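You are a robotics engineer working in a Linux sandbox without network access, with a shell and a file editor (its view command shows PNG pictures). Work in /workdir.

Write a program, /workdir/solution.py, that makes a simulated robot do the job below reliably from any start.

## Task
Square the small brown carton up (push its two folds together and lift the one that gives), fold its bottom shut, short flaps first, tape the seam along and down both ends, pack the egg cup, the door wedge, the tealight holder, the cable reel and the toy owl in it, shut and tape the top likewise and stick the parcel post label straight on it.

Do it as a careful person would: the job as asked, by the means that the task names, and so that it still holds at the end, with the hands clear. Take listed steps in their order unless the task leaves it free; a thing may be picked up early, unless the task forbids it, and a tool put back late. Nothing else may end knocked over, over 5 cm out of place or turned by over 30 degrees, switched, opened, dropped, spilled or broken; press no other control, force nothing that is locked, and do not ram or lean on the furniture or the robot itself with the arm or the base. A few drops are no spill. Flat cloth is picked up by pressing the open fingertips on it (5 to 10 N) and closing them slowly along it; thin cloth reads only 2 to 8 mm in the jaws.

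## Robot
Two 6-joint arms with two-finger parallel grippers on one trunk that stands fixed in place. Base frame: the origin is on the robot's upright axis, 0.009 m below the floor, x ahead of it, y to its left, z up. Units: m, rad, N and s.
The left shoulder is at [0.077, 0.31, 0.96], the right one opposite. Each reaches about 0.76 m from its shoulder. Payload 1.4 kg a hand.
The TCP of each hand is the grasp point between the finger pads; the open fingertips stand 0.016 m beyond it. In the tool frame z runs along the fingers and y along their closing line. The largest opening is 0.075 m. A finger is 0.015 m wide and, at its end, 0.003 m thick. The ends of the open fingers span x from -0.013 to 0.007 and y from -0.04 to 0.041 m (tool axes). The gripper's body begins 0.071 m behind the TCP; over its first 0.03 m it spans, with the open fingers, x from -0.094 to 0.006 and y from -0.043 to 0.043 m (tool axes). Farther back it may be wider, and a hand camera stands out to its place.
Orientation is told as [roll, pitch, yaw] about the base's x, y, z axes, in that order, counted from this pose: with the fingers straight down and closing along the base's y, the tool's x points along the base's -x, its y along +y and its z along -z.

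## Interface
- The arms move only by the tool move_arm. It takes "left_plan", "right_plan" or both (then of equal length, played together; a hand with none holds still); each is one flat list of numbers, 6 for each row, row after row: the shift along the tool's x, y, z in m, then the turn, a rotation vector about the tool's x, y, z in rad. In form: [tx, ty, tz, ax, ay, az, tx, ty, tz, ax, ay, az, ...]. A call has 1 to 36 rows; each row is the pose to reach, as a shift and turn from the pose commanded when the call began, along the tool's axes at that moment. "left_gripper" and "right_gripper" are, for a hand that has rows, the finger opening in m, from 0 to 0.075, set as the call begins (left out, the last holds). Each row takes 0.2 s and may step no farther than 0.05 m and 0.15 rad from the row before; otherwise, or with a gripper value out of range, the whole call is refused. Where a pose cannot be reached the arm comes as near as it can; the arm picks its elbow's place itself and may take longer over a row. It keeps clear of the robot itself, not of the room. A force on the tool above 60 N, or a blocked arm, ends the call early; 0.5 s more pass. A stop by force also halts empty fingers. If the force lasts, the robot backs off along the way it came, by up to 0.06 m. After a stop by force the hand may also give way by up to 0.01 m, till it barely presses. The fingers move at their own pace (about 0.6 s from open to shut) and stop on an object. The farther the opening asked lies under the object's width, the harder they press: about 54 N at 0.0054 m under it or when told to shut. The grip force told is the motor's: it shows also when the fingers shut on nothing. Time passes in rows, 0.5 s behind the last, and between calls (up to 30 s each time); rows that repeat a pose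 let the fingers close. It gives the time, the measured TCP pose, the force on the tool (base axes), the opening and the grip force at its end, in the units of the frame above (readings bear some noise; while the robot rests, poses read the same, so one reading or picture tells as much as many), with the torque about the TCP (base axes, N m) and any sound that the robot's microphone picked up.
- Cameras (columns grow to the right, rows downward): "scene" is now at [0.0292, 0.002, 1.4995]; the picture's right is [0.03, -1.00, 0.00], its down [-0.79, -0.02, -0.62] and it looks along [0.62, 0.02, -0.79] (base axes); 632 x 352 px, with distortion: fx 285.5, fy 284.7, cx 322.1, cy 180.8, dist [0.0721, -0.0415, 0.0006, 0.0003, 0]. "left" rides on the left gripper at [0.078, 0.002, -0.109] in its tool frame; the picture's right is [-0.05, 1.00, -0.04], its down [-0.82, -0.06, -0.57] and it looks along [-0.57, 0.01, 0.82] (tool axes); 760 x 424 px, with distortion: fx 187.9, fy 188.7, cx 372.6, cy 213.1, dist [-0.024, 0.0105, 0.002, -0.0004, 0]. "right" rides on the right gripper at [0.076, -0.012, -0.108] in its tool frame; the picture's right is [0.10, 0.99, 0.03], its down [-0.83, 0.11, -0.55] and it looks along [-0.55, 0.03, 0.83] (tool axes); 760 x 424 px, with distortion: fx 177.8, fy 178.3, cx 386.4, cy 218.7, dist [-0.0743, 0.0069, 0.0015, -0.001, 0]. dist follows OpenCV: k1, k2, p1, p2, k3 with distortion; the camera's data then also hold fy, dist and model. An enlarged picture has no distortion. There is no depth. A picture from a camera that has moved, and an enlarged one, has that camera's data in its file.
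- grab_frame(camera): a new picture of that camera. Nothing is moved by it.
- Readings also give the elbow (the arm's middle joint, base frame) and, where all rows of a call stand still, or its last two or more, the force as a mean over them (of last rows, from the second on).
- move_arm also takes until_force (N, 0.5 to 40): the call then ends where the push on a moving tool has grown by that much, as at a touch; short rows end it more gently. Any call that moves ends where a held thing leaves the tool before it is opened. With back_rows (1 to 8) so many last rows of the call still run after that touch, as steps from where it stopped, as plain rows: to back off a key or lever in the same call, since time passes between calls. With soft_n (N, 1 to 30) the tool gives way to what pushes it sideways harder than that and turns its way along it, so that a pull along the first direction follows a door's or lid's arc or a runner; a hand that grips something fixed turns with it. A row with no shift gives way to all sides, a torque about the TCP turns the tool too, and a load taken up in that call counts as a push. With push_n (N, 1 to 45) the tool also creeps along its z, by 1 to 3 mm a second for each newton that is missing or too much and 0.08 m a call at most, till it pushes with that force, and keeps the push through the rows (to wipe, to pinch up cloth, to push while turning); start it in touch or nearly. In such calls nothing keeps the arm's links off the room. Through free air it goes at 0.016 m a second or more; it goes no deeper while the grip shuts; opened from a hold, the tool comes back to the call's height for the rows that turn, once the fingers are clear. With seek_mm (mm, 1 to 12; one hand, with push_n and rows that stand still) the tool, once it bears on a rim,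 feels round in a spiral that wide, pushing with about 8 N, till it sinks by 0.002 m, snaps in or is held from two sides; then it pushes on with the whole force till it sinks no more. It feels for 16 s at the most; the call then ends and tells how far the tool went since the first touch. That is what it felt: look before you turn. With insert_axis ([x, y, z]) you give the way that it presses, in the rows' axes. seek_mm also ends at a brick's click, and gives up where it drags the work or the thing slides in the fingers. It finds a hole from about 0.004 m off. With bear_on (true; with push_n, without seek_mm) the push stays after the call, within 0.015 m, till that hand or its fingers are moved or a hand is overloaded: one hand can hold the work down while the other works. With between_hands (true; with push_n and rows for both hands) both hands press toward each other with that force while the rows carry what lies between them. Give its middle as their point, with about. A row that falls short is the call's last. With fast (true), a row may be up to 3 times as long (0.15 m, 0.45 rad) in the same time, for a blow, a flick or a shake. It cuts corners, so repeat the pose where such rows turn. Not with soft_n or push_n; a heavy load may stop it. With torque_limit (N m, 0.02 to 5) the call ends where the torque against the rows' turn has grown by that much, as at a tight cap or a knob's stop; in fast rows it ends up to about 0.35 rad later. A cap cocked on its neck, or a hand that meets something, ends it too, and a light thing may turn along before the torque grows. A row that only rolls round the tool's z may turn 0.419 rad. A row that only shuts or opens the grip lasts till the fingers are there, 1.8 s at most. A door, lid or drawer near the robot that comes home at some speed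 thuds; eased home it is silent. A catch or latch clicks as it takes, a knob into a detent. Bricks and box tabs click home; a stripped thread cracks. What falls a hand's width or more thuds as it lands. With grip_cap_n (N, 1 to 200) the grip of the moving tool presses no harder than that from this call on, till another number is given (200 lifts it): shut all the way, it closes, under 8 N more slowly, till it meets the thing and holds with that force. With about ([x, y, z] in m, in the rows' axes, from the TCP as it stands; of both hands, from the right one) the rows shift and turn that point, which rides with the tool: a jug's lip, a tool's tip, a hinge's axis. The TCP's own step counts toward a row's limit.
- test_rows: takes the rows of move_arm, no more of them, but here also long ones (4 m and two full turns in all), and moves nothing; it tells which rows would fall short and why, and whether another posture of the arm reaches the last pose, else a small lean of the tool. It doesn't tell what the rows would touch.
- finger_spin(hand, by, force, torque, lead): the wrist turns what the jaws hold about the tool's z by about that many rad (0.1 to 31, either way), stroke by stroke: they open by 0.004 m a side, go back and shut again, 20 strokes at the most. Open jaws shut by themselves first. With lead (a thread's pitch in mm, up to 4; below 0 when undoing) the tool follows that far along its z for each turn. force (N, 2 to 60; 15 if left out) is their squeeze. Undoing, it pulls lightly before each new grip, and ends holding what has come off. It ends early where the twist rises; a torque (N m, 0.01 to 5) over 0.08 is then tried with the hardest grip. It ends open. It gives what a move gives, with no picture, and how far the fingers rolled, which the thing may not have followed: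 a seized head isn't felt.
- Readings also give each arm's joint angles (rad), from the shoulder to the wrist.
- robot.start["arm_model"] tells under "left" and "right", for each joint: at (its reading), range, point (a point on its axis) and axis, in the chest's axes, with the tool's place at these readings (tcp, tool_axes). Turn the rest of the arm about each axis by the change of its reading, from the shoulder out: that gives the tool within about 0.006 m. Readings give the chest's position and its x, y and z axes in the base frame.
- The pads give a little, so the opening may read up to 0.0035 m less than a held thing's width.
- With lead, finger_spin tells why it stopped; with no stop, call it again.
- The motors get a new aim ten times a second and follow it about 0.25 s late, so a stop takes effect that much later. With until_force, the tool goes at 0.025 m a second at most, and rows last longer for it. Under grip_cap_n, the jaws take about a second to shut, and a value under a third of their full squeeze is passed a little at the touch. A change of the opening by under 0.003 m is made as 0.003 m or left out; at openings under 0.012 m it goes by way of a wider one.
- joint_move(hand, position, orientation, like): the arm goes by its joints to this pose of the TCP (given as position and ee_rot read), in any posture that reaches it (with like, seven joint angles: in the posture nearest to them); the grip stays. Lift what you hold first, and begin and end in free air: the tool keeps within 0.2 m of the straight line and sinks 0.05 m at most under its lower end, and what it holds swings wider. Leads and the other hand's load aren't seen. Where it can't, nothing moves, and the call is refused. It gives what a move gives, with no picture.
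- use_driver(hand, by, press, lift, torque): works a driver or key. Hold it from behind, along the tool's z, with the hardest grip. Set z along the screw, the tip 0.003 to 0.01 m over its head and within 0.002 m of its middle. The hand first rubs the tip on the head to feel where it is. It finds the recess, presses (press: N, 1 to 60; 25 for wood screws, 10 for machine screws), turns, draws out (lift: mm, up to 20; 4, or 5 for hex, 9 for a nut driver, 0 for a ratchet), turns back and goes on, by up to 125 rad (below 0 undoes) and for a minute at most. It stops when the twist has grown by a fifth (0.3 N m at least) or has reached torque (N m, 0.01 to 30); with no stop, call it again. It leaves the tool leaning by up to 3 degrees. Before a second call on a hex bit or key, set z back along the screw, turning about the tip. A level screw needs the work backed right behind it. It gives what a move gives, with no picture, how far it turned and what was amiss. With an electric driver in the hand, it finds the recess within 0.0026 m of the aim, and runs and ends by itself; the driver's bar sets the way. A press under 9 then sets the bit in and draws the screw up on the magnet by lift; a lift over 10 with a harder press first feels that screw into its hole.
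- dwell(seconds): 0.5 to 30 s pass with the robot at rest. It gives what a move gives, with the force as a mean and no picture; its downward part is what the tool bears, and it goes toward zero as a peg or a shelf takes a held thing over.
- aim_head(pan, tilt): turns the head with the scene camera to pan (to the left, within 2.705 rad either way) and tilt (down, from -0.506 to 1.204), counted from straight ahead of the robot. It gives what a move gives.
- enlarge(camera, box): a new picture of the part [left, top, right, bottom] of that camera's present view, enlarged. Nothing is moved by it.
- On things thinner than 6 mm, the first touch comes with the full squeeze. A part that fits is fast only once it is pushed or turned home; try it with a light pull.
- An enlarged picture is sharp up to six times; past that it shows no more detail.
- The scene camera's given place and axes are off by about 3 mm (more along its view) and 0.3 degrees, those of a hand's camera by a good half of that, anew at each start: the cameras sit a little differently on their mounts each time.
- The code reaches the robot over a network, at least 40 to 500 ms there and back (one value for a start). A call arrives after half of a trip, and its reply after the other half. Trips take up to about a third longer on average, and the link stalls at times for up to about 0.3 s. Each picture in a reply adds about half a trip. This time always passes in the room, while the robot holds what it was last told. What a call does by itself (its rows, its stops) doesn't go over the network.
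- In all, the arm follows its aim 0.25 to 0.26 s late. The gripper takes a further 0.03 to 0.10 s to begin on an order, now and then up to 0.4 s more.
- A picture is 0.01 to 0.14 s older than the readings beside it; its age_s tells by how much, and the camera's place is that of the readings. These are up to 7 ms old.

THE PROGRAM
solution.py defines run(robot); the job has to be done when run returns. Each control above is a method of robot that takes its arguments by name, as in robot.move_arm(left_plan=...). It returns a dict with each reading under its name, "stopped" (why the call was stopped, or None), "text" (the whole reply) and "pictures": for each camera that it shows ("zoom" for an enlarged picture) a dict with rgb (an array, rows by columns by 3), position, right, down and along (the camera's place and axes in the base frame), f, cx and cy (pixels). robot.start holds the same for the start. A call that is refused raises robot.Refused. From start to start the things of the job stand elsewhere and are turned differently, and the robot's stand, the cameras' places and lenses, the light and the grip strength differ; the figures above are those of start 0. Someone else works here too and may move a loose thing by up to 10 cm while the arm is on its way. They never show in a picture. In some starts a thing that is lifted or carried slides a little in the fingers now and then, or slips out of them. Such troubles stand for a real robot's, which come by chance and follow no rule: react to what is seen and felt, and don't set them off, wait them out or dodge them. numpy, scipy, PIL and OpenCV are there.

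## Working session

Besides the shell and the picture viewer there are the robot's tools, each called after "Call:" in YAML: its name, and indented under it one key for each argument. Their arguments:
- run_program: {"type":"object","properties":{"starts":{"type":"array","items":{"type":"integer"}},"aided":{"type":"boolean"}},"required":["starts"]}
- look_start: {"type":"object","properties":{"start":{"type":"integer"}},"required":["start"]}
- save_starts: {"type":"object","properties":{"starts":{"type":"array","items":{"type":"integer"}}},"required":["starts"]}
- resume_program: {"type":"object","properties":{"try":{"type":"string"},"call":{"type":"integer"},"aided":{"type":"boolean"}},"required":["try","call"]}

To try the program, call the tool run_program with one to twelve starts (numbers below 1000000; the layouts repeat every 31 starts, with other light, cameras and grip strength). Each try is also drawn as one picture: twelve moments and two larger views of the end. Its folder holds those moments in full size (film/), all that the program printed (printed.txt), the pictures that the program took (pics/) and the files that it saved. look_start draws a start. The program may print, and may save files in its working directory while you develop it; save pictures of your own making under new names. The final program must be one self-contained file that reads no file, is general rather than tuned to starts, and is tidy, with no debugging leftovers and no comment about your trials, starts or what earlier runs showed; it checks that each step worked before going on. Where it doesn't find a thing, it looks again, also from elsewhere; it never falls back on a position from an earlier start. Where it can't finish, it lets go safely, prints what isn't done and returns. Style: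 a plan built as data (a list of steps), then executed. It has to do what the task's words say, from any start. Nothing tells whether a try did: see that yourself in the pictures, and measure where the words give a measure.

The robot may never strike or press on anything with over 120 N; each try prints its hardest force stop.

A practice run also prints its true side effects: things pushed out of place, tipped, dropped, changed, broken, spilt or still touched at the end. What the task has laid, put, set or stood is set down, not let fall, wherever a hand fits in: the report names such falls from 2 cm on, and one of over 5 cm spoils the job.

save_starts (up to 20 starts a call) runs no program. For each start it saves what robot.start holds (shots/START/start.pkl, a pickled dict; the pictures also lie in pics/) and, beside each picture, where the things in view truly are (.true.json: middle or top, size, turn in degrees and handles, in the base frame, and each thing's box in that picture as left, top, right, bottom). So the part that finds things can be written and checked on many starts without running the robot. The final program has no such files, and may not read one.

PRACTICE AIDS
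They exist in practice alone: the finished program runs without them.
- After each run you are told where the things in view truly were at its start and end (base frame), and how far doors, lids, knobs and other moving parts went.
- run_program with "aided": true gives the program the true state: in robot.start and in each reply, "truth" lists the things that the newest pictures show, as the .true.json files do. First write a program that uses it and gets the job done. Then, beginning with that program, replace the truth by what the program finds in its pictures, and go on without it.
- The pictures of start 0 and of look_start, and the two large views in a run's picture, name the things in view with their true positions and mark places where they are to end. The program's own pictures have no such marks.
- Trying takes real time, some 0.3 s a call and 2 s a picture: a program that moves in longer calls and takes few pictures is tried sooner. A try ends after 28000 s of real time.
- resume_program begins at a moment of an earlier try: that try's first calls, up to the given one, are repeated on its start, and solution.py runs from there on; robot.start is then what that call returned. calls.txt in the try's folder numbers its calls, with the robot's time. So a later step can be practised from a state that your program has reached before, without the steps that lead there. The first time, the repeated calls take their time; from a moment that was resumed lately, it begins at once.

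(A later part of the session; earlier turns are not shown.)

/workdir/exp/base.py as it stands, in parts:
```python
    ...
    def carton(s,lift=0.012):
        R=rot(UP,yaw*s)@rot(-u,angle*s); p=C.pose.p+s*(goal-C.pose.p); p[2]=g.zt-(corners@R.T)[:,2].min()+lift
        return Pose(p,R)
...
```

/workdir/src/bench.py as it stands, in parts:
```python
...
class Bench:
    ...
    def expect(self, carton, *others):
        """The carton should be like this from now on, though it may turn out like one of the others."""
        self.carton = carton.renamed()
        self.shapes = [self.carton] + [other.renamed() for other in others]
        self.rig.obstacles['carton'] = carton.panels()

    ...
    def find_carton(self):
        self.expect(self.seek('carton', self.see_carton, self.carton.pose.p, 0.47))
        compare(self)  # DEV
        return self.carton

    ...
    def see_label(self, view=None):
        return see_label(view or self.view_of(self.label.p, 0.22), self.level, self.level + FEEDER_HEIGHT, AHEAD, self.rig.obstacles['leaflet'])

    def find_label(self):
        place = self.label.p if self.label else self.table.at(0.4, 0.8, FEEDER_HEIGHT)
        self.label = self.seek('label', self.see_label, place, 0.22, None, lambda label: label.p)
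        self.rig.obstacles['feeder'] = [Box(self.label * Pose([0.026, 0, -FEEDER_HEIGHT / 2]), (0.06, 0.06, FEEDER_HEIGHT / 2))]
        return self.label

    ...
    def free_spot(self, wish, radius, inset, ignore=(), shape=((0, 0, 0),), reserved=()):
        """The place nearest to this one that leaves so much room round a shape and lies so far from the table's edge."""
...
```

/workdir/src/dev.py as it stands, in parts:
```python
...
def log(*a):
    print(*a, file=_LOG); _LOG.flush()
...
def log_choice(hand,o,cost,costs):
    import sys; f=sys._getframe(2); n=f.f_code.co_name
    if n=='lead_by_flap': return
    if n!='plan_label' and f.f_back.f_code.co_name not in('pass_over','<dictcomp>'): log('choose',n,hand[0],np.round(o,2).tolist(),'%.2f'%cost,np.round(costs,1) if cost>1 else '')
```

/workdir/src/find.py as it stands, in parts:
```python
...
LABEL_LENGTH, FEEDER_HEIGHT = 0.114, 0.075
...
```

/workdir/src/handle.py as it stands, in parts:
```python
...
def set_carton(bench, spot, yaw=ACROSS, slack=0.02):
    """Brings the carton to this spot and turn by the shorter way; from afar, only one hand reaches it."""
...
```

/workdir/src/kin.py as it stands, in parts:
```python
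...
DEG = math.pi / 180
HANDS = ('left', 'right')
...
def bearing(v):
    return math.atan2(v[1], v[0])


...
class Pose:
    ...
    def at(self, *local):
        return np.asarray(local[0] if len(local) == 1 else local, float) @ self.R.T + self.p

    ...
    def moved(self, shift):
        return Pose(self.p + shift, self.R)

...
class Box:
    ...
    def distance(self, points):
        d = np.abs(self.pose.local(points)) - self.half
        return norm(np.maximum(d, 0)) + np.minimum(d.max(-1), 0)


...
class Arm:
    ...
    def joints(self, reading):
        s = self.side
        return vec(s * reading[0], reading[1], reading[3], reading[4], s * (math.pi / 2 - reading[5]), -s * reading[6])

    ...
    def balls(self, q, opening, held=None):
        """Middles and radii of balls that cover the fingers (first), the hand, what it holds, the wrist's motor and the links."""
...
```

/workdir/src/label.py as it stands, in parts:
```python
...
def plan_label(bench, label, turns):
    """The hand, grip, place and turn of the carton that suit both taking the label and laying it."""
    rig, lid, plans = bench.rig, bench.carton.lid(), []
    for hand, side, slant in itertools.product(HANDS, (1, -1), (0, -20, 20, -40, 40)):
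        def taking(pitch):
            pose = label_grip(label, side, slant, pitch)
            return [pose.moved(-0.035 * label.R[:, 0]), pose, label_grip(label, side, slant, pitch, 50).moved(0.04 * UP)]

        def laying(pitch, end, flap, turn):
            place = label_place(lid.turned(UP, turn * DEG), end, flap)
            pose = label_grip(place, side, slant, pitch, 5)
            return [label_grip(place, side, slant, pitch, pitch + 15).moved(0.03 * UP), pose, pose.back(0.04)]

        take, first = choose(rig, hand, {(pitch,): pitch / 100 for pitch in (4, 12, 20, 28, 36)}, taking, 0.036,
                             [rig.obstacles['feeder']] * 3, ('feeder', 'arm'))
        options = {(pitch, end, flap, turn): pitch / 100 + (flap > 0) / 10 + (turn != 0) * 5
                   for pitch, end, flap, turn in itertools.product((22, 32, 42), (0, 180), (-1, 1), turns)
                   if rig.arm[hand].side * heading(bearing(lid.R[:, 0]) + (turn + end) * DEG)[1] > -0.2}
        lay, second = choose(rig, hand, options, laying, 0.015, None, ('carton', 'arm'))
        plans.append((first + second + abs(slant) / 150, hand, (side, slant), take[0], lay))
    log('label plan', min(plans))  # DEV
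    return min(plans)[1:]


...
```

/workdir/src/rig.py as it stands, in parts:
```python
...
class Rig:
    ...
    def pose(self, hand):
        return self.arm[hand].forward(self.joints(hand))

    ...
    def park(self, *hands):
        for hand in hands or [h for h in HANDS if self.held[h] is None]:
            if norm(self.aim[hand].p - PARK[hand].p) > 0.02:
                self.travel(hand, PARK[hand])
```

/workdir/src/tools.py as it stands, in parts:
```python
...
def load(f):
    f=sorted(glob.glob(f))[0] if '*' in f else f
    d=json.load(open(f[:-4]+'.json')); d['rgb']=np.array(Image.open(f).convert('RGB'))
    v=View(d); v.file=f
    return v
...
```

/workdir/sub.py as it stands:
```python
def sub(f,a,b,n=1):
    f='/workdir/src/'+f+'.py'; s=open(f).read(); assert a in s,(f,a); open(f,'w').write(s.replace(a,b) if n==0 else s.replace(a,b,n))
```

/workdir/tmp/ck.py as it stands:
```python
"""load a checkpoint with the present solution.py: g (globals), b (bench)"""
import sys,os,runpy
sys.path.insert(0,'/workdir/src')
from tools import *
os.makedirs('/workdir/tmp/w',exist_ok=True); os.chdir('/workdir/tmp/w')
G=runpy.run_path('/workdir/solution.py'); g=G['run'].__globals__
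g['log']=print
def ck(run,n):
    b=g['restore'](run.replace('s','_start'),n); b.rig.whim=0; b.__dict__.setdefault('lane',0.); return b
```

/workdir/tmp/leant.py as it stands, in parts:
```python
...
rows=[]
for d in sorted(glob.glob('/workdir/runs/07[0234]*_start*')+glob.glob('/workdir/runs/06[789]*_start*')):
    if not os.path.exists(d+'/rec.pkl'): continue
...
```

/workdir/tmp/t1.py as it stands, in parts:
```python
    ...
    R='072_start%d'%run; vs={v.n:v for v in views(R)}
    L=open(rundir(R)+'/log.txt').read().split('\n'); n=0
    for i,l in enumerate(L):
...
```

```bash
cd /workdir/tmp; cat > l2.py <<'E'
from ck import *
import sys
res=[]
g['log']=lambda *a: res.append(a[1][0]) if a[0]=='label plan' else None
import re
for run in sys.argv[1:]:
    t=open('/workdir/runs/'+run.replace('s','_start')+'/log.txt',errors='ignore').read()
    b=ck(run,int(re.search(r'===== stick the label on attempt 0 call (\d+)',t).group(1)))
    Box,Pose,H=g['Box'],g['Pose'],g['FEEDER_HEIGHT']; c0=b.carton; out=[]
    for x,hx,r in ((-.09,.035,.155),(-.09,.035,.17),(-.12,.065,.155),(-.12,.065,.17),(-.15,.095,.16)):
        s=b.free_spot(b.spot,r,0.095,['carton'],reserved=[Box(b.label*Pose([x,0,-H/2]),(hx,0.05,H/2))])
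        b.expect(c0.at(c0.pose.moved(np.r_[s-c0.pose.p[:2],0])))
        p=g['plan_label'](b,b.label,range(-90,90,30)); out.append('%s %.1f %s %d'%(np.round((s-b.spot)*1000),res[-1],p[0][0],p[-1][-1]))
    print(run,b.label,np.round(b.spot,3),*out,sep=' | ')
E
export OMP_NUM_THREADS=1; (python3 l2.py 074s1030 074s1032 074s1052 074s1025 > o1.txt &  python3 l2.py 072s1015 074s1029 072s1019 072s1012 > o2.txt; wait); cat o1.txt o2.txt
```

```text
074s1030 | [0.6319 -0.1551 0.8159 | 180.0 0.0 173.4] | [ 0.39 -0.19] | [-45.   0.] 0.9 l 0 | [-55.  15.] 0.9 l 0 | [-65. -95.] 0.8 l 0 | [ -50. -130.] 0.9 r 0 | [ -30. -145.] 0.8 r 0
074s1032 | [0.6272 -0.2344 0.8059 | -180.0 0.0 -176.9] | [ 0.39 -0.27] | [-40. -10.] 2.7 r 0 | [-55.   0.] 1.4 r 0 | [ -65. -125.] 0.9 r 0 | [ -50. -160.] 1.0 r 0 | [ -55. -180.] 1.0 r 0
074s1052 | [0.6412 -0.2051 0.8041 | 180.0 0.0 175.4] | [ 0.39  -0.225] | [-30.  10.] 1.9 r 0 | [-45.  15.] 0.7 r 0 | [ -55. -115.] 1.5 r 0 | [ -50. -145.] 0.9 r 0 | [ -55. -160.] 1.1 r 0
074s1025 | [0.6566 0.0016 0.8131 | 180.0 0.0 -151.7] | [ 0.39 -0.19] | [0. 0.] 0.8 r 0 | [0. 0.] 0.8 r 0 | [-15.  -5.] 0.8 r 0 | [-25. -15.] 0.8 r 0 | [-60. -55.] 0.4 l 0
072s1015 | [0.7571 -0.1170 0.8175 | 180.0 0.0 148.0] | [ 0.41 -0.19] | [0. 0.] 4.1 r 0 | [0. 0.] 4.1 r 0 | [0. 0.] 4.1 r 0 | [0. 0.] 4.1 r 0 | [0. 0.] 4.1 r 0
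074s1029 | [0.6581 -0.0790 0.8251 | 180.0 0.0 173.7] | [ 0.39 -0.19] | [0. 0.] 0.7 l 0 | [-10. -10.] 0.7 l 0 | [-30. -30.] 0.6 l 0 | [-40. -40.] 0.6 l 0 | [ -5. -70.] 0.4 r 0
072s1019 | [0.6516 -0.0144 0.8150 | 180.0 0.0 -173.0] | [ 0.385 -0.19 ] | [0. 0.] 1.0 r 0 | [0. 0.] 1.0 r 0 | [ -5. -20.] 0.9 r 0 | [ -5. -40.] 0.6 l 0 | [ -5. -60.] 0.5 l 0
072s1012 | [0.6348 -0.0179 0.8254 | -180.0 0.0 -172.2] | [ 0.37 -0.19] | [0. 0.] 1.2 l 0 | [0. 0.] 1.2 l 0 | [-20. -15.] 0.9 r 0 | [-30. -25.] 1.1 r 0 | [-15. -65.] 0.5 l 0
```

```bash
cd /workdir && cat > tmp/e.py <<'E'
from sub import sub
sub('label','''def peel_label(''','''def set_for_label(bench):
    """Leaves the hand room before the feeder, and turns the carton so that the label can be laid on it."""
    front = Box(bench.find_label() * Pose([-0.09, 0, -FEEDER_HEIGHT / 2]), (0.035, 0.05, FEEDER_HEIGHT / 2))
    spot = bench.free_spot(bench.spot, 0.168, 0.095, ['carton'], reserved=[front])
    set_carton(bench, spot, bearing(bench.carton.pose.R[:, 0]))
    turn = plan_label(bench, bench.label, range(-90, 90, 15))[-1][-1]
    set_carton(bench, spot, bearing(bench.carton.pose.R[:, 0]) + turn * DEG, 0.03)
    bench.rig.park()
    bench.find_carton()


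def peel_label(''')
sub('label','''            turn = plan_label(bench, bench.find_label(), range(-90, 90, 15))[-1][-1]
            set_carton(bench, bench.spot, bearing(bench.carton.pose.R[:, 0]) + turn * DEG, 0.03)
            bench.rig.park()
            bench.find_carton()
''','''            set_for_label(bench)
''')
E
PYTHONPATH=. python3 tmp/e.py; ./mk FAILS=18; cat src/fake.py | cut -c1-220; CL=3 LIM=7 timeout 560 ./dry 7 9 29 14 25 3 0 5 10 15 23 2
```

```text
"""dry run of solution.py (dev build) with a kinematic stand-in: python3 src/fake.py START  (survey pictures of run 053, or checkpoint of RESUME)"""
import sys,os,runpy,pickle,glob,time,copy
sys.path.insert(0,'/workdir/src')
from tools import *
S=sys.argv[1]
class Fake:
    class Refused(Exception): pass
    def __init__(s):
        s.start=start(int(S)%31); s.now=dict(s.start,truth=[],text='clock',stopped=None,pictures={})
    def put(s,h,p):
        q=ARM[h].inverse([p])[0][0]; d=ARM[h].side
        s.now[h+'_position']=list(p.p); s.now[h+'_ee_rot']=list(to_rpy(p.R)); s.now[h+'_joint angles']=[d*q[0],q[1],0,q[2],q[3],math.pi/2-d*q[4],-d*q[5]]
    def __getattr__(s,name):
        def f(**k):
            if name in('grab_frame','enlarge'): return dict(text='',pictures={'zoom' if name=='enlarge' else k['camera']:s.start['pictures'][k['camera']]})
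            if name=='aim_head' and k['pan']>2: return
            rig=sys._getframe(1).f_locals['self']; s.now=dict(rig.now,truth=[],text='clock',stopped=None,pictures={})
            if name=='joint_move': s.put(k['hand'],Pose(k['position'],from_rpy(k['orientation'])))
            if name=='dwell': s.now['clock']+=k['seconds']
            if name=='move_arm':
                fr=sys._getframe(1); st={}
                while fr: st[fr.f_code.co_name]=fr; fr=fr.f_back
                for h in HANDS:
                    if h+'_plan' in k:
                        a=rig.arm[h]; s.put(h,ARM[h].forward(a.inverse([st['move'].f_locals['last'][h]])[0][0]-rig.offset[h])); n=len(k[h+'_plan'])/30
                        if h+'_gripper' in k: s.now[h+'_gripper_width']=k[h+'_gripper'] or (st['take_up'].f_locals['width'] if 'take_up' in st else 0)
                s.now['clock']=round(s.now['clock']+n+.7,1)
            return s.now
        return f
os.makedirs('/workdir/tmp/fake'+S,exist_ok=True); os.chdir('/workdir/tmp/fake'+S)
G=runpy.run_path('/workdir/solution.py'); g=G['run'].__globals__; B=g['Bench']; W={'taped':-LEFT}
cks=sorted(f for f in glob.glob('/workdir/runs/*/ck_1?.pkl') if int(f.split('/')[3][:3])>=54 and int(f.split('start')[1].split('/')[0])%31==int(S)%31)
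if cks and not g['RESUME']: g['RESUME']=(cks[-1].split('/')[3],int(cks[-1].split('ck_')[1][:-4]))
vs=None if g['RESUME'] or not os.path.exists('/workdir/runs/053_start'+S) or S=='23' else views('053_start'+S)
_look=g['Rig'].look
g['Rig'].look=lambda r,c,box=None: vs[0] if c=='scene' and vs else _look(r,c)
def view_of(b,p,half): W['b']=b; b.view=vs[{.8:5,.42:1,.3:2,.22:3,.35:4}.get(half,1)] if vs else 1; return b.view
B.view_of=view_of
if not vs and not g['RESUME']: print(S,'no data'); sys.exit()
def stub(name,f):
    real=g[name]; g[name]=lambda *a,**k: real(*a,**k) if W['b'].index==0 else f(W['b'],*a,**k)
stub('see_carton',lambda b,*a: b.shapes[0]); stub('see_gun',lambda b,*a: b.gun); stub('see_item',lambda b,v,l,n,*f: b.items[n])
stub('see_label',lambda b,v,l,h,*a: b.carton.lid() if len(a)<2 else None if 'label' in b.load.values() else b.label)
g['see_grasp']=lambda *a:a[-1]; g['fit_arm']=lambda *a:(np.zeros(15),1); g['compare']=lambda *a:0; g['true_item']=lambda *a:0
g['taped']=lambda v,l,lid,p: np.full(len(p),(lid.at(p).mean(0)-W['b'].carton.pose.p)@W['taped']>0)
g['see_quarter_turns']=lambda v,l,c: 1 if abs(c.pose.R[2,2])<.9 else 0 if c.flaps[1,3]>.8 else 2; g['see_ribbon']=lambda *a:0; stub('fit_carton',lambda b,v,l,c,*a,**k:(c,1))
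def wrapf(name,f):
    real=g[name]
    def w(*a,**k): r=real(*a,**k); x=f(*a,**k); return r if x is None else x
    g[name]=w
wrapf('shove',lambda b,s,t,*r,**k: W.update(taped=rot(UP,t)@W['taped'])); wrapf('lay_strip',lambda b: W.update(taped=b.carton.pose.R[:,0])); wrapf('is_packed',lambda *a: True)
if os.environ.get('DROP'):
    def drop(b,*a):
        if not W.get('dropped'):
            x,y,yaw,f=map(float,os.environ['DROP'].split(',')); W['dropped']=1; b.gun=g['level_pose'](x,y,b.level,yaw*DEG)*g['GUN_SIDES'][int(f)]
    wrapf('lay_gun_ready',lambda b:None); _l=g['lay_gun_ready']; g['lay_gun_ready']=lambda b:(drop(b) if b.index>9 else 0,_l(b))
    wrapf('half_turn',drop); g['PLAN'][:]=[(s[0],g['half_turn']) if s[1].__name__=='half_turn' else s for s in g['PLAN']]
r=Fake(); t=time.time(); G['run'](r); print(S,'sim %.0f s, cpu %.0f s'%(r.now['clock'],time.time()-t))
7
9 sim 2189 s, cpu 60 s 
  fold the short bottom: steer 9.0 l 0,0,1,1,2,19,42 r 1,0,0,0,1,2,2
29 sim 2135 s, cpu 55 s 
  fold the short bottom: steer 7.4 l 0,0,0,1,2,4,37 r 1,0,0,0,1,2,2
14 sim 2164 s, cpu 47 s 
  fold the short bottom: steer 7.5 l 0,0,0,1,2,5,37 r 1,0,0,0,1,2,2
25 sim 2190 s, cpu 45 s 
  fold the short bottom: steer 8.6 l 0,0,0,1,2,19,39 r 1,0,0,0,1,2,2
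3
0 sim 2274 s, cpu 47 s 
  gun_place r [0.48, -0.58, -98.0] 8.08 [0.9 0.9 0.3 1. ] 
  fold the short bottom: steer 9.7 l 0,0,0,2,2,19,38 r 2,0,0,0,1,2,2
5 sim 2255 s, cpu 48 s 
  fold the short bottom: steer 9.0 l 0,0,0,1,2,19,41 r 1,0,0,0,1,2,2
10
15
23 sim 2217 s, cpu 45 s 
  label plan ((4.45), 'right', (1, 0), 12, (32, 180, -1, 0))
2
```

```bash
cd /workdir && paste <(grep -a "^steer" runs/074_start1028/log.txt | cut -c7-70) <(grep -a "^steer" tmp/fake5/log.txt | cut -c7-70) | column -t -s$'\t'; cd tmp; cat > mg.py <<'E'
"""lowest gap of the wrist motor to table and gun per run dir"""
import sys,glob,pickle
ds=sys.argv[1:]
from ck import *
for d in ds:
    cks=sorted(int(f.split('ck_')[1][:-4]) for f in glob.glob(d+'/ck_*') if os.path.getmtime(f)>os.path.getmtime(d+'/log.txt')-(900 if 'fake' in d else 1e9))
    R={}
    with open(d+'/rec.pkl','rb') as f:
        try:
            while 1: r=pickle.load(f); R[r['n']]=r
        except EOFError: pass
    best={}; last=r['n']
    for n in sorted(R):
        r=R[n]
        if n-1 in cks: b=g['_live'](pickle.load(open(d+'/ck_%d.pkl'%(n-1),'rb')))
        if n<=cks[0] or n>last or r['name']!='move_arm': continue
        for h in HANDS:
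            a=b.rig.arm[h]; m,rad=a.balls(a.joints(r[h+'_joint angles'])+r['offset'][h],0)
            for k in ('table','tape gun','feeder','leaflet'):
                if k in b.rig.obstacles: best[k]=min(best.get(k,(9,)),(round(min(x.distance(m[-10]) for x in b.rig.obstacles[k])-rad[-10],3),n,h[0],b.index))
    print(d.split('/')[-1],*['%s %.3f #%d %s step %d'%(k,*v) for k,v in best.items() if v[0]<.02],sep=' | ')
E
python3 mg.py /workdir/tmp/fake{7,9,29,14,25,3,0,5,10,15,23,2}
```

```text
fake7 | tape gun 0.013 #540 r step 21
fake9
fake29
fake14
fake25 | tape gun 0.014 #546 r step 21
fake3 | tape gun 0.006 #539 r step 21
fake0
fake5
fake10
fake15 | table 0.015 #208 r step 10
fake23
fake2 | tape gun 0.018 #213 r step 10bash: column: command not found
```

```bash
cd /workdir && paste <(grep -a "^steer" runs/074_start1028/log.txt | cut -c7-70) <(grep -a "^steer" tmp/fake5/log.txt | cut -c7-70); cd tmp; python3 mg.py /workdir/runs/074_start10{25,26,27,29,30,37}
```

```text
0.0 l 0	9.0 l 0,0,0,1,2,19,41 r 1,0,0,0,1,2,2
7.8 l 0,0,0,1,2,9,36 r 1,0,0,0,1,4,10	2.9 l 1,1,1,1,1,1,1,0,0,0,1,1,1,2 r 1,1,1,2,1,1,1,1,1,1,1,1,1,1
2.4 l 0,0,0,0,0,0,0,0,0,0,0,1,1,2 r 1,1,1,2,1,1,1,1,1,1,1,1,1,1	0.6 l 0,0,0,1 r 1,0,0,0
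0.5 l 0,0,0,1 r 1,0,0,0	1.1 l 1,0,0,0,0,0,1 r 1,1,0,0,0,1,1
1.1 l 1,0,0,0,0,1 r 2,1,1,0,1,1	0.7 l 0,0,0,0 r 2,1,1,1
0.7 l 0,0,0,0 r 2,1,1,0	3.2 l 0,0,0,0,0,0 r 1,1,1,1,1,0
3.2 l 0,0,0,0,0,0 r 1,1,1,1,1,1	0.7 l 0,0,0 r 1,1,1
0.6 l 0,0,0 r 1,1,1	4.3 l 0,0,0,1,2,5,19 r 0,0,0,0,1,2,5
4.6 l 0,0,0,1,2,10,20 r 2,0,0,0,0,1,4	2.5 l 1,1,1,1,1,1,1,0,0,0,1,1,1,4 r 1,0,0,2,1,0,0,0,0,0,0,0,0,0
2.3 l 0,0,0,0,0,0,0,0,0,0,0,1,1,2 r 1,1,1,2,1,1,1,1,1,1,1,1,1,1	0.7 l 0,0,1,1 r 0,0,0,1
0.7 l 0,0,1,1 r 0,0,0,1	1.2 l 1,0,0,0,0,1,1 r 2,1,1,0,0,0,1
1.2 l 1,0,0,0,0,1,1 r 2,1,1,0,0,0,1	0.6 l 0,0,0,0 r 2,1,1,0
1.6 l 0,0,0,0 r 10,2,1,1	0.0 r 0,0,0,0,0
0.0 r 0,0,0,0,0	
074_start1025 | tape gun -0.013 #722 r step 21
074_start1026 | tape gun -0.011 #570 r step 18
074_start1027 | table 0.006 #299 r step 10 | tape gun 0.013 #747 r step 21
074_start1029 | tape gun 0.011 #691 r step 21
074_start1030 | table -0.003 #300 r step 10 | tape gun -0.009 #715 r step 22
074_start1037 | table -0.002 #711 r step 21 | tape gun 0.007 #256 r step 10
```

Call:
run_program:
  starts: [1054,1055,1061,1063,1064,1065,1069,1070,1077,1078,1079,1080]
  aided: true

```text
start 1054: the program ran to its end; ended at 2604 s after 843 calls; force stops 0; side effects: none; picture: runs/075_start1054/film.png
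truly, at the start (base frame, m): small brown carton middle [0.521, -0.143, 0.751], turned -82.0 degrees; egg cup middle [0.568, 0.104, 0.775], turned 25.0 degrees; small brown carton inside top [0.477, -0.149, 0.827], turned -82.0 degrees; door wedge middle [0.442, 0.177, 0.767], turned 55.0 degrees; tealight holder middle [0.473, 0.108, 0.767], turned -14.0 degrees; cable reel middle [0.508, 0.167, 0.765], turned -167.0 degrees; toy owl middle [0.519, 0.07, 0.772], turned 157.0 degrees; parcel post label middle [0.753, -0.106, 0.824], turned -77.0 degrees; small brown carton front bottom flap middle [0.433, -0.155, 0.751], turned to 0.0 degrees (shut 90.0, open 0.0); small brown carton left bottom flap middle [0.432, -0.12, 0.757], turned to 0.0 degrees (shut 90.0, open 0.0); small brown carton back bottom flap middle [0.453, -0.303, 0.76], turned to 0.0 degrees (shut 90.0, open 0.0); small brown carton left wall middle [0.516, -0.108, 0.757], turned to 2.0 degrees (shut 90.0, open 0.0); small brown carton back wall middle [0.541, -0.291, 0.76], turned to 178.0 degrees (shut 90.0, open 0.0); small brown carton left top flap middle [0.601, -0.097, 0.757], turned to 0.0 degrees (shut 90.0, open 0.0); small brown carton front top flap middle [0.609, -0.131, 0.751], turned to 0.0 degrees (shut 90.0, open 0.0); small brown carton back top flap middle [0.629, -0.279, 0.76], turned to 0.0 degrees (shut 90.0, open 0.0)
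truly, at the end (base frame, m): small brown carton middle [0.566, -0.189, 0.801], turned -88.0 degrees; small brown carton inside top [0.489, -0.192, 0.757], turned -88.0 degrees; toy owl middle [0.457, -0.237, 0.775], turned 159.0 degrees; parcel post label middle [0.459, -0.191, 0.854], turned 3.0 degrees
truly, parts that move: small brown carton front bottom flap turns from 90 (shut) to 0 (open) degrees: 0 at the start, -1.6 to 90.5 on the way, 90 at the end; small brown carton left bottom flap turns from 90 (shut) to 0 (open) degrees: 0 at the start, -0.3 to 151.4 on the way, 89.7 at the end; small brown carton back bottom flap turns from 90 (shut) to 0 (open) degrees: 0 at the start, -18.4 to 90.6 on the way, 90 at the end; small brown carton left wall turns from 90 (shut) to 0 (open) degrees: 2 at the start, 2 to 135 on the way, 88.6 at the end; small brown carton back wall turns from 90 (shut) to 0 (open) degrees: 178 at the start, 45 to 178 on the way, 91.4 at the end; small brown carton left top flap turns from 90 (shut) to 0 (open) degrees: 0 at the start, -1.5 to 150.1 on the way, 91.1 at the end; small brown carton front top flap turns from 90 (shut) to 0 (open) degrees: 0 at the start, -0.4 to 90.4 on the way, 90.2 at the end; small brown carton back top flap turns from 90 (shut) to 0 (open) degrees: 0 at the start, -20.8 to 90.4 on the way, 90.3 at the end
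The parcel is packed, taped and labelled.

start 1055: the program ran to its end; ended at 2992 s after 956 calls; force stops 0; side effects: none; picture: runs/075_start1055/film.png
truly, at the start (base frame, m): small brown carton middle [0.458, -0.255, 0.74], turned -80.0 degrees; egg cup middle [0.513, 0.153, 0.764], turned 84.0 degrees; small brown carton inside top [0.414, -0.263, 0.817], turned -80.0 degrees; door wedge middle [0.48, -0.01, 0.759], turned -159.0 degrees; tealight holder middle [0.507, 0.082, 0.758], turned -23.0 degrees; cable reel middle [0.441, 0.051, 0.755], turned 36.0 degrees; toy owl middle [0.43, 0.13, 0.763], turned 103.0 degrees; parcel post label middle [0.761, -0.164, 0.813], turned -97.0 degrees; small brown carton left bottom flap middle [0.368, -0.235, 0.746], turned to 0.0 degrees (shut 90.0, open 0.0); small brown carton front bottom flap middle [0.37, -0.27, 0.74], turned to 0.0 degrees (shut 90.0, open 0.0); small brown carton left wall middle [0.452, -0.221, 0.746], turned to 2.0 degrees (shut 90.0, open 0.0); small brown carton back bottom flap middle [0.396, -0.418, 0.749], turned to 0.0 degrees (shut 90.0, open 0.0); small brown carton back wall middle [0.484, -0.403, 0.749], turned to 178.0 degrees (shut 90.0, open 0.0); small brown carton left top flap middle [0.536, -0.206, 0.746], turned to 0.0 degrees (shut 90.0, open 0.0); small brown carton front top flap middle [0.545, -0.24, 0.74], turned to 0.0 degrees (shut 90.0, open 0.0); small brown carton back top flap middle [0.571, -0.388, 0.749], turned to 0.0 degrees (shut 90.0, open 0.0)
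truly, at the end (base frame, m): small brown carton middle [0.53, -0.21, 0.791], turned -87.0 degrees; small brown carton inside top [0.453, -0.214, 0.746], turned -87.0 degrees; toy owl middle [0.424, -0.26, 0.766], turned 3.0 degrees; parcel post label middle [0.413, -0.212, 0.843], turned 4.0 degrees
truly, parts that move: small brown carton left bottom flap turns from 90 (shut) to 0 (open) degrees: 0 at the start, -1.3 to 147.5 on the way, 89.7 at the end; small brown carton front bottom flap turns from 90 (shut) to 0 (open) degrees: 0 at the start, -1.9 to 90.4 on the way, 90 at the end; small brown carton left wall turns from 90 (shut) to 0 (open) degrees: 2 at the start, 2 to 135 on the way, 89.8 at the end; small brown carton back bottom flap turns from 90 (shut) to 0 (open) degrees: 0 at the start, -17.1 to 90.7 on the way, 90 at the end; small brown carton back wall turns from 90 (shut) to 0 (open) degrees: 178 at the start, 45 to 178 on the way, 90.2 at the end; small brown carton left top flap turns from 90 (shut) to 0 (open) degrees: 0 at the start, 0 to 136.4 on the way, 90 at the end; small brown carton front top flap turns from 90 (shut) to 0 (open) degrees: 0 at the start, -10.4 to 90.4 on the way, 90.2 at the end; small brown carton back top flap turns from 90 (shut) to 0 (open) degrees: 0 at the start, -10.3 to 90.8 on the way, 90.3 at the end
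fold the long bottom flaps: a flap does not give
tape the bottom seam from one end: the tape gun has slid in the hand
pack the door wedge: the move was stopped: stopped in row 6 (right hand): the held thing left the tool; the commanded pose is now the measured one
pack the toy owl: the toy owl has been moved
fold the long top flaps: a flap does not give
The parcel is packed, taped and labelled.

start 1061: the program ran to its end; ended at 2309 s after 802 calls; force stops 0; side effects: none; picture: runs/075_start1061/film.png
truly, at the start (base frame, m): small brown carton middle [0.413, -0.189, 0.741], turned -119.0 degrees; egg cup middle [0.413, 0.156, 0.764], turned 114.0 degrees; small brown carton inside top [0.374, -0.167, 0.818], turned -119.0 degrees; door wedge middle [0.425, 0.228, 0.759], turned -5.0 degrees; tealight holder middle [0.503, 0.107, 0.758], turned 173.0 degrees; cable reel middle [0.49, 0.177, 0.755], turned -173.0 degrees; toy owl middle [0.45, 0.077, 0.764], turned 8.0 degrees; parcel post label middle [0.629, -0.154, 0.814], turned -96.0 degrees; small brown carton left bottom flap middle [0.356, -0.117, 0.747], turned to 0.0 degrees (shut 90.0, open 0.0); small brown carton front bottom flap middle [0.335, -0.145, 0.741], turned to 0.0 degrees (shut 90.0, open 0.0); small brown carton left wall middle [0.43, -0.158, 0.747], turned to 2.0 degrees (shut 90.0, open 0.0); small brown carton back bottom flap middle [0.262, -0.276, 0.75], turned to 0.0 degrees (shut 90.0, open 0.0); small brown carton back wall middle [0.339, -0.319, 0.75], turned to 178.0 degrees (shut 90.0, open 0.0); small brown carton right bottom flap middle [0.248, -0.308, 0.744], turned to -0.0 degrees (shut 90.0, open 0.0); small brown carton left top flap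 middle [0.504, -0.2, 0.747], turned to 0.0 degrees (shut 90.0, open 0.0); small brown carton front top flap middle [0.49, -0.232, 0.741], turned to 0.0 degrees (shut 90.0, open 0.0)
truly, at the end (base frame, m): small brown carton middle [0.424, -0.226, 0.792], turned -91.0 degrees; parcel post label middle [0.313, -0.23, 0.845], turned -180.0 degrees; small brown carton right top flap middle [0.346, -0.298, 0.838], turned to 90.0 degrees (shut 90.0, open 0.0); small brown carton right wall middle [0.345, -0.336, 0.792], turned to 90.1 degrees (shut 90.0, open 0.0); small brown carton back top flap middle [0.308, -0.223, 0.842], turned to 90.3 degrees (shut 90.0, open 0.0); small brown carton back wall middle [0.27, -0.222, 0.792], turned to 89.9 degrees (shut 90.0, open 0.0); small brown carton front top flap middle [0.386, -0.225, 0.842], turned to 90.2 degrees (shut 90.0, open 0.0)
truly, parts that move: small brown carton left bottom flap turns from 90 (shut) to 0 (open) degrees: 0 at the start, -1.1 to 150.3 on the way, 89.7 at the end; small brown carton front bottom flap turns from 90 (shut) to 0 (open) degrees: 0 at the start, -0.4 to 90.4 on the way, 90 at the end; small brown carton left wall turns from 90 (shut) to 0 (open) degrees: 2 at the start, 2 to 135 on the way, 90.1 at the end; small brown carton back bottom flap turns from 90 (shut) to 0 (open) degrees: 0 at the start, -17.9 to 90.6 on the way, 90 at the end; small brown carton back wall turns from 90 (shut) to 0 (open) degrees: 178 at the start, 45 to 178 on the way, 89.9 at the end; small brown carton right bottom flap turns from 90 (shut) to 0 (open) degrees: -0 at the start, -0 to 145.2 on the way, 89.7 at the end; small brown carton left top flap turns from 90 (shut) to 0 (open) degrees: 0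 at the start, -0.7 to 136.7 on the way, 90 at the end; small brown carton front top flap turns from 90 (shut) to 0 (open) degrees: 0 at the start, -1.2 to 90.3 on the way, 90.2 at the end
The parcel is packed, taped and labelled.

start 1063: the program ran to its end; ended at 2551 s after 818 calls; force stops 0; side effects: none; picture: runs/075_start1063/film.png
truly, at the start (base frame, m): small brown carton middle [0.377, -0.269, 0.735], turned -77.0 degrees; egg cup middle [0.506, 0.015, 0.759], turned 179.0 degrees; small brown carton inside top [0.333, -0.279, 0.812], turned -77.0 degrees; door wedge middle [0.578, -0.016, 0.754], turned 75.0 degrees; tealight holder middle [0.408, -0.077, 0.753], turned -83.0 degrees; cable reel middle [0.503, -0.077, 0.75], turned -20.0 degrees; toy owl middle [0.398, -0.005, 0.756], turned 76.0 degrees; parcel post label middle [0.628, -0.236, 0.809], turned -86.0 degrees; small brown carton back bottom flap middle [0.323, -0.435, 0.744], turned to 0.0 degrees (shut 90.0, open 0.0); small brown carton back wall middle [0.41, -0.416, 0.744], turned to 178.0 degrees (shut 90.0, open 0.0); small brown carton front bottom flap middle [0.29, -0.289, 0.735], turned to 0.0 degrees (shut 90.0, open 0.0); small brown carton left bottom flap middle [0.286, -0.254, 0.742], turned to 0.0 degrees (shut 90.0, open 0.0); small brown carton left wall middle [0.369, -0.235, 0.742], turned to 2.0 degrees (shut 90.0, open 0.0); small brown carton back top flap middle [0.496, -0.396, 0.744], turned to 0.0 degrees (shut 90.0, open 0.0); small brown carton front top flap middle [0.464, -0.25, 0.735], turned to 0.0 degrees (shut 90.0, open 0.0); small brown carton left top flap middle [0.452, -0.217, 0.742], turned to 0.0 degrees (shut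 90.0, open 0.0)
truly, at the end (base frame, m): small brown carton middle [0.43, -0.266, 0.786], turned -86.0 degrees; toy owl middle [0.316, -0.319, 0.759], turned 5.0 degrees; parcel post label middle [0.381, -0.263, 0.838], turned 5.0 degrees; small brown carton right top flap middle [0.358, -0.345, 0.833], turned to 90.0 degrees (shut 90.0, open 0.0); small brown carton right wall middle [0.361, -0.383, 0.786], turned to 89.1 degrees (shut 90.0, open 0.0); small brown carton back top flap middle [0.315, -0.275, 0.836], turned to 90.2 degrees (shut 90.0, open 0.0); small brown carton back wall middle [0.277, -0.278, 0.786], turned to 90.9 degrees (shut 90.0, open 0.0); small brown carton front top flap middle [0.392, -0.268, 0.836], turned to 90.3 degrees (shut 90.0, open 0.0); small brown carton left top flap middle [0.349, -0.198, 0.833], turned to 90.0 degrees (shut 90.0, open 0.0)
truly, parts that move: small brown carton back bottom flap turns from 90 (shut) to 0 (open) degrees: 0 at the start, -7.4 to 90.5 on the way, 90 at the end; small brown carton back wall turns from 90 (shut) to 0 (open) degrees: 178 at the start, 45 to 178 on the way, 90.9 at the end; small brown carton front bottom flap turns from 90 (shut) to 0 (open) degrees: 0 at the start, -1.5 to 90.5 on the way, 90 at the end; small brown carton left bottom flap turns from 90 (shut) to 0 (open) degrees: 0 at the start, -1.6 to 150 on the way, 89.7 at the end; small brown carton left wall turns from 90 (shut) to 0 (open) degrees: 2 at the start, 2 to 135 on the way, 89.1 at the end; small brown carton back top flap turns from 90 (shut) to 0 (open) degrees: 0 at the start, -15.3 to 90.4 on the way, 90.2 at the end; small brown carton front top flap turns from 90 (shut) to 0 (open) degrees: 0 at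 the start, -1.5 to 90.4 on the way, 90.3 at the end; small brown carton left top flap turns from 90 (shut) to 0 (open) degrees: 0 at the start, -0.7 to 133.5 on the way, 90 at the end
fold the short bottom flaps: the left arm finds no free way
The parcel is packed, taped and labelled.

start 1064: the program ran to its end; ended at 2661 s after 849 calls; force stops 0; side effects: none; picture: runs/075_start1064/film.png
truly, at the start (base frame, m): small brown carton middle [0.395, -0.265, 0.738], turned -105.0 degrees; egg cup middle [0.377, 0.096, 0.759], turned 172.0 degrees; small brown carton inside top [0.352, -0.254, 0.814], turned -105.0 degrees; door wedge middle [0.533, 0.141, 0.756], turned 92.0 degrees; tealight holder middle [0.451, 0.164, 0.755], turned -132.0 degrees; cable reel middle [0.442, 0.072, 0.752], turned 114.0 degrees; toy owl middle [0.388, 0.149, 0.76], turned -179.0 degrees; parcel post label middle [0.674, -0.197, 0.811], turned -82.0 degrees; small brown carton left bottom flap middle [0.322, -0.21, 0.744], turned to 0.0 degrees (shut 90.0, open 0.0); small brown carton front bottom flap middle [0.309, -0.243, 0.738], turned to 0.0 degrees (shut 90.0, open 0.0); small brown carton left wall middle [0.404, -0.231, 0.744], turned to 2.0 degrees (shut 90.0, open 0.0); small brown carton back bottom flap middle [0.271, -0.388, 0.747], turned to 0.0 degrees (shut 90.0, open 0.0); small brown carton left top flap middle [0.486, -0.253, 0.744], turned to 0.0 degrees (shut 90.0, open 0.0); small brown carton back wall middle [0.357, -0.41, 0.747], turned to 178.0 degrees (shut 90.0, open 0.0); small brown carton front top flap middle [0.481, -0.288, 0.738], turned to 0.0 degrees (shut 90.0, open 0.0); order tray middle [0.455, 0.113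, 0.743], turned 90.0 degrees
truly, at the end (base frame, m): small brown carton middle [0.467, -0.196, 0.788], turned -86.0 degrees; small brown carton inside top [0.39, -0.201, 0.744], turned -86.0 degrees; toy owl middle [0.355, -0.248, 0.763], turned 129.0 degrees; parcel post label middle [0.357, -0.205, 0.841], turned 4.0 degrees; small brown carton right wall middle [0.397, -0.313, 0.788], turned to 89.7 degrees (shut 90.0, open 0.0); small brown carton right top flap middle [0.394, -0.275, 0.835], turned to 90.0 degrees (shut 90.0, open 0.0); small brown carton back wall middle [0.313, -0.207, 0.788], turned to 90.3 degrees (shut 90.0, open 0.0); small brown carton back top flap middle [0.351, -0.204, 0.839], turned to 90.3 degrees (shut 90.0, open 0.0)
truly, parts that move: small brown carton left bottom flap turns from 90 (shut) to 0 (open) degrees: 0 at the start, -0.1 to 143.5 on the way, 89.7 at the end; small brown carton front bottom flap turns from 90 (shut) to 0 (open) degrees: 0 at the start, -0.1 to 90.3 on the way, 90 at the end; small brown carton left wall turns from 90 (shut) to 0 (open) degrees: 2 at the start, 2 to 135 on the way, 89.7 at the end; small brown carton back bottom flap turns from 90 (shut) to 0 (open) degrees: 0 at the start, -11.4 to 90.4 on the way, 90 at the end; small brown carton left top flap turns from 90 (shut) to 0 (open) degrees: 0 at the start, -1.5 to 135.7 on the way, 90 at the end; small brown carton back wall turns from 90 (shut) to 0 (open) degrees: 178 at the start, 45 to 178 on the way, 90.3 at the end; small brown carton front top flap turns from 90 (shut) to 0 (open) degrees: 0 at the start, -0.7 to 90.4 on the way, 89.8 at the end; small brown carton back top flap turns from 90 (shut) to 0 (open) degrees: 0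 at the start, -11.5 to 90.4 on the way, 90.3 at the end
pack the door wedge: the move was stopped: stopped in row 8 (left hand): the held thing left the tool; the commanded pose is now the measured one
pack the door wedge: the door wedge is not in the hand
The parcel is packed, taped and labelled.

start 1065: the program ran to its end; ended at 2515 s after 810 calls; force stops 0; side effects: none; picture: runs/075_start1065/film.png
truly, at the start (base frame, m): egg cup middle [0.414, 0.143, 0.756], turned 169.0 degrees; small brown carton inside top [0.421, -0.063, 0.809], turned -101.0 degrees; door wedge middle [0.536, 0.224, 0.751], turned 139.0 degrees; tealight holder middle [0.433, 0.234, 0.751], turned -77.0 degrees; cable reel middle [0.49, 0.175, 0.748], turned 95.0 degrees; toy owl middle [0.382, 0.203, 0.753], turned 17.0 degrees; parcel post label middle [0.712, 0.034, 0.806], turned -88.0 degrees; small brown carton back bottom flap middle [0.348, -0.201, 0.741], turned to 0.0 degrees (shut 90.0, open 0.0); small brown carton front bottom flap middle [0.378, -0.054, 0.732], turned to 0.0 degrees (shut 90.0, open 0.0); small brown carton left bottom flap middle [0.388, -0.02, 0.739], turned to 0.0 degrees (shut 90.0, open 0.0); order tray middle [0.463, 0.199, 0.738], turned 124.0 degrees; small brown carton back wall middle [0.435, -0.218, 0.741], turned to 178.0 degrees (shut 90.0, open 0.0); small brown carton left wall middle [0.472, -0.037, 0.739], turned to 2.0 degrees (shut 90.0, open 0.0); small brown carton back top flap middle [0.522, -0.236, 0.741], turned to 0.0 degrees (shut 90.0, open 0.0); small brown carton front top flap middle [0.552, -0.089, 0.732], turned to 0.0 degrees (shut 90.0, open 0.0); small brown carton left top flap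 middle [0.555, -0.054, 0.739], turned to 0.0 degrees (shut 90.0, open 0.0)
truly, at the end (base frame, m): small brown carton middle [0.524, -0.187, 0.783], turned -86.0 degrees; small brown carton inside top [0.447, -0.192, 0.738], turned -86.0 degrees; toy owl middle [0.417, -0.24, 0.756], turned -25.0 degrees; parcel post label middle [0.413, -0.19, 0.836], turned 4.0 degrees
truly, parts that move: small brown carton back bottom flap turns from 90 (shut) to 0 (open) degrees: 0 at the start, -18.2 to 90.7 on the way, 90 at the end; small brown carton front bottom flap turns from 90 (shut) to 0 (open) degrees: 0 at the start, -1.5 to 90.5 on the way, 90 at the end; small brown carton left bottom flap turns from 90 (shut) to 0 (open) degrees: 0 at the start, -0.1 to 159.3 on the way, 89.7 at the end; small brown carton back wall turns from 90 (shut) to 0 (open) degrees: 178 at the start, 45 to 178 on the way, 89.4 at the end; small brown carton left wall turns from 90 (shut) to 0 (open) degrees: 2 at the start, 2 to 135 on the way, 90.6 at the end; small brown carton back top flap turns from 90 (shut) to 0 (open) degrees: 0 at the start, -17.5 to 90.4 on the way, 90.3 at the end; small brown carton front top flap turns from 90 (shut) to 0 (open) degrees: 0 at the start, -0.4 to 90.3 on the way, 89.5 at the end; small brown carton left top flap turns from 90 (shut) to 0 (open) degrees: 0 at the start, -2.4 to 136.9 on the way, 90 at the end
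The parcel is packed, taped and labelled.

start 1069: the program ran to its end; ended at 2202 s after 810 calls; force stops 0; side effects: none; picture: runs/075_start1069/film.png
truly, at the start (base frame, m): small brown carton middle [0.389, -0.275, 0.742], turned -73.0 degrees; egg cup middle [0.556, 0.099, 0.765], turned -60.0 degrees; small brown carton inside top [0.347, -0.288, 0.819], turned -73.0 degrees; door wedge middle [0.403, 0.051, 0.76], turned -92.0 degrees; tealight holder middle [0.496, 0.106, 0.759], turned 110.0 degrees; cable reel middle [0.474, 0.04, 0.757], turned 30.0 degrees; toy owl middle [0.565, 0.021, 0.763], turned 128.0 degrees; parcel post label middle [0.657, -0.181, 0.815], turned -59.0 degrees; small brown carton left bottom flap middle [0.298, -0.266, 0.749], turned to 0.0 degrees (shut 90.0, open 0.0); small brown carton front bottom flap middle [0.304, -0.301, 0.742], turned to 0.0 degrees (shut 90.0, open 0.0); small brown carton left wall middle [0.379, -0.241, 0.749], turned to 2.0 degrees (shut 90.0, open 0.0); small brown carton left top flap middle [0.461, -0.217, 0.749], turned to 0.0 degrees (shut 90.0, open 0.0); small brown carton back bottom flap middle [0.347, -0.444, 0.751], turned to 0.0 degrees (shut 90.0, open 0.0); small brown carton front top flap middle [0.474, -0.25, 0.742], turned to 0.0 degrees (shut 90.0, open 0.0); small brown carton back wall middle [0.432, -0.419, 0.751], turned to 178.0 degrees (shut 90.0, open 0.0); small brown carton back top flap middle [0.517, -0.393, 0.751], turned to 0.0 degrees (shut 90.0, open 0.0)
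truly, at the end (base frame, m): small brown carton middle [0.463, -0.164, 0.793], turned -86.0 degrees; small brown carton inside top [0.387, -0.17, 0.748], turned -86.0 degrees; toy owl middle [0.355, -0.219, 0.766], turned -5.0 degrees; parcel post label middle [0.657, -0.181, 0.815], turned -59.0 degrees; small brown carton right wall middle [0.394, -0.28, 0.793], turned to 90.7 degrees (shut 90.0, open 0.0); small brown carton right top flap middle [0.392, -0.242, 0.839], turned to 91.0 degrees (shut 90.0, open 0.0); blue tape gun middle [0.286, -0.842, 0.769], turned -128.0 degrees
truly, parts that move: small brown carton left bottom flap turns from 90 (shut) to 0 (open) degrees: 0 at the start, -0.4 to 148.7 on the way, 89.7 at the end; small brown carton front bottom flap turns from 90 (shut) to 0 (open) degrees: 0 at the start, -1 to 90.6 on the way, 90 at the end; small brown carton left wall turns from 90 (shut) to 0 (open) degrees: 2 at the start, 2 to 135 on the way, 90.7 at the end; small brown carton left top flap turns from 90 (shut) to 0 (open) degrees: 0 at the start, -1.5 to 141.3 on the way, 91.2 at the end; small brown carton back bottom flap turns from 90 (shut) to 0 (open) degrees: 0 at the start, -16.5 to 90.7 on the way, 90 at the end; small brown carton front top flap turns from 90 (shut) to 0 (open) degrees: 0 at the start, -1.5 to 90.3 on the way, 90 at the end; small brown carton back wall turns from 90 (shut) to 0 (open) degrees: 178 at the start, 45 to 178 on the way, 89.3 at the end; small brown carton back top flap turns from 90 (shut) to 0 (open) degrees: 0 at the start, -16.9 to 90.5 on the way, 90.4 at the end
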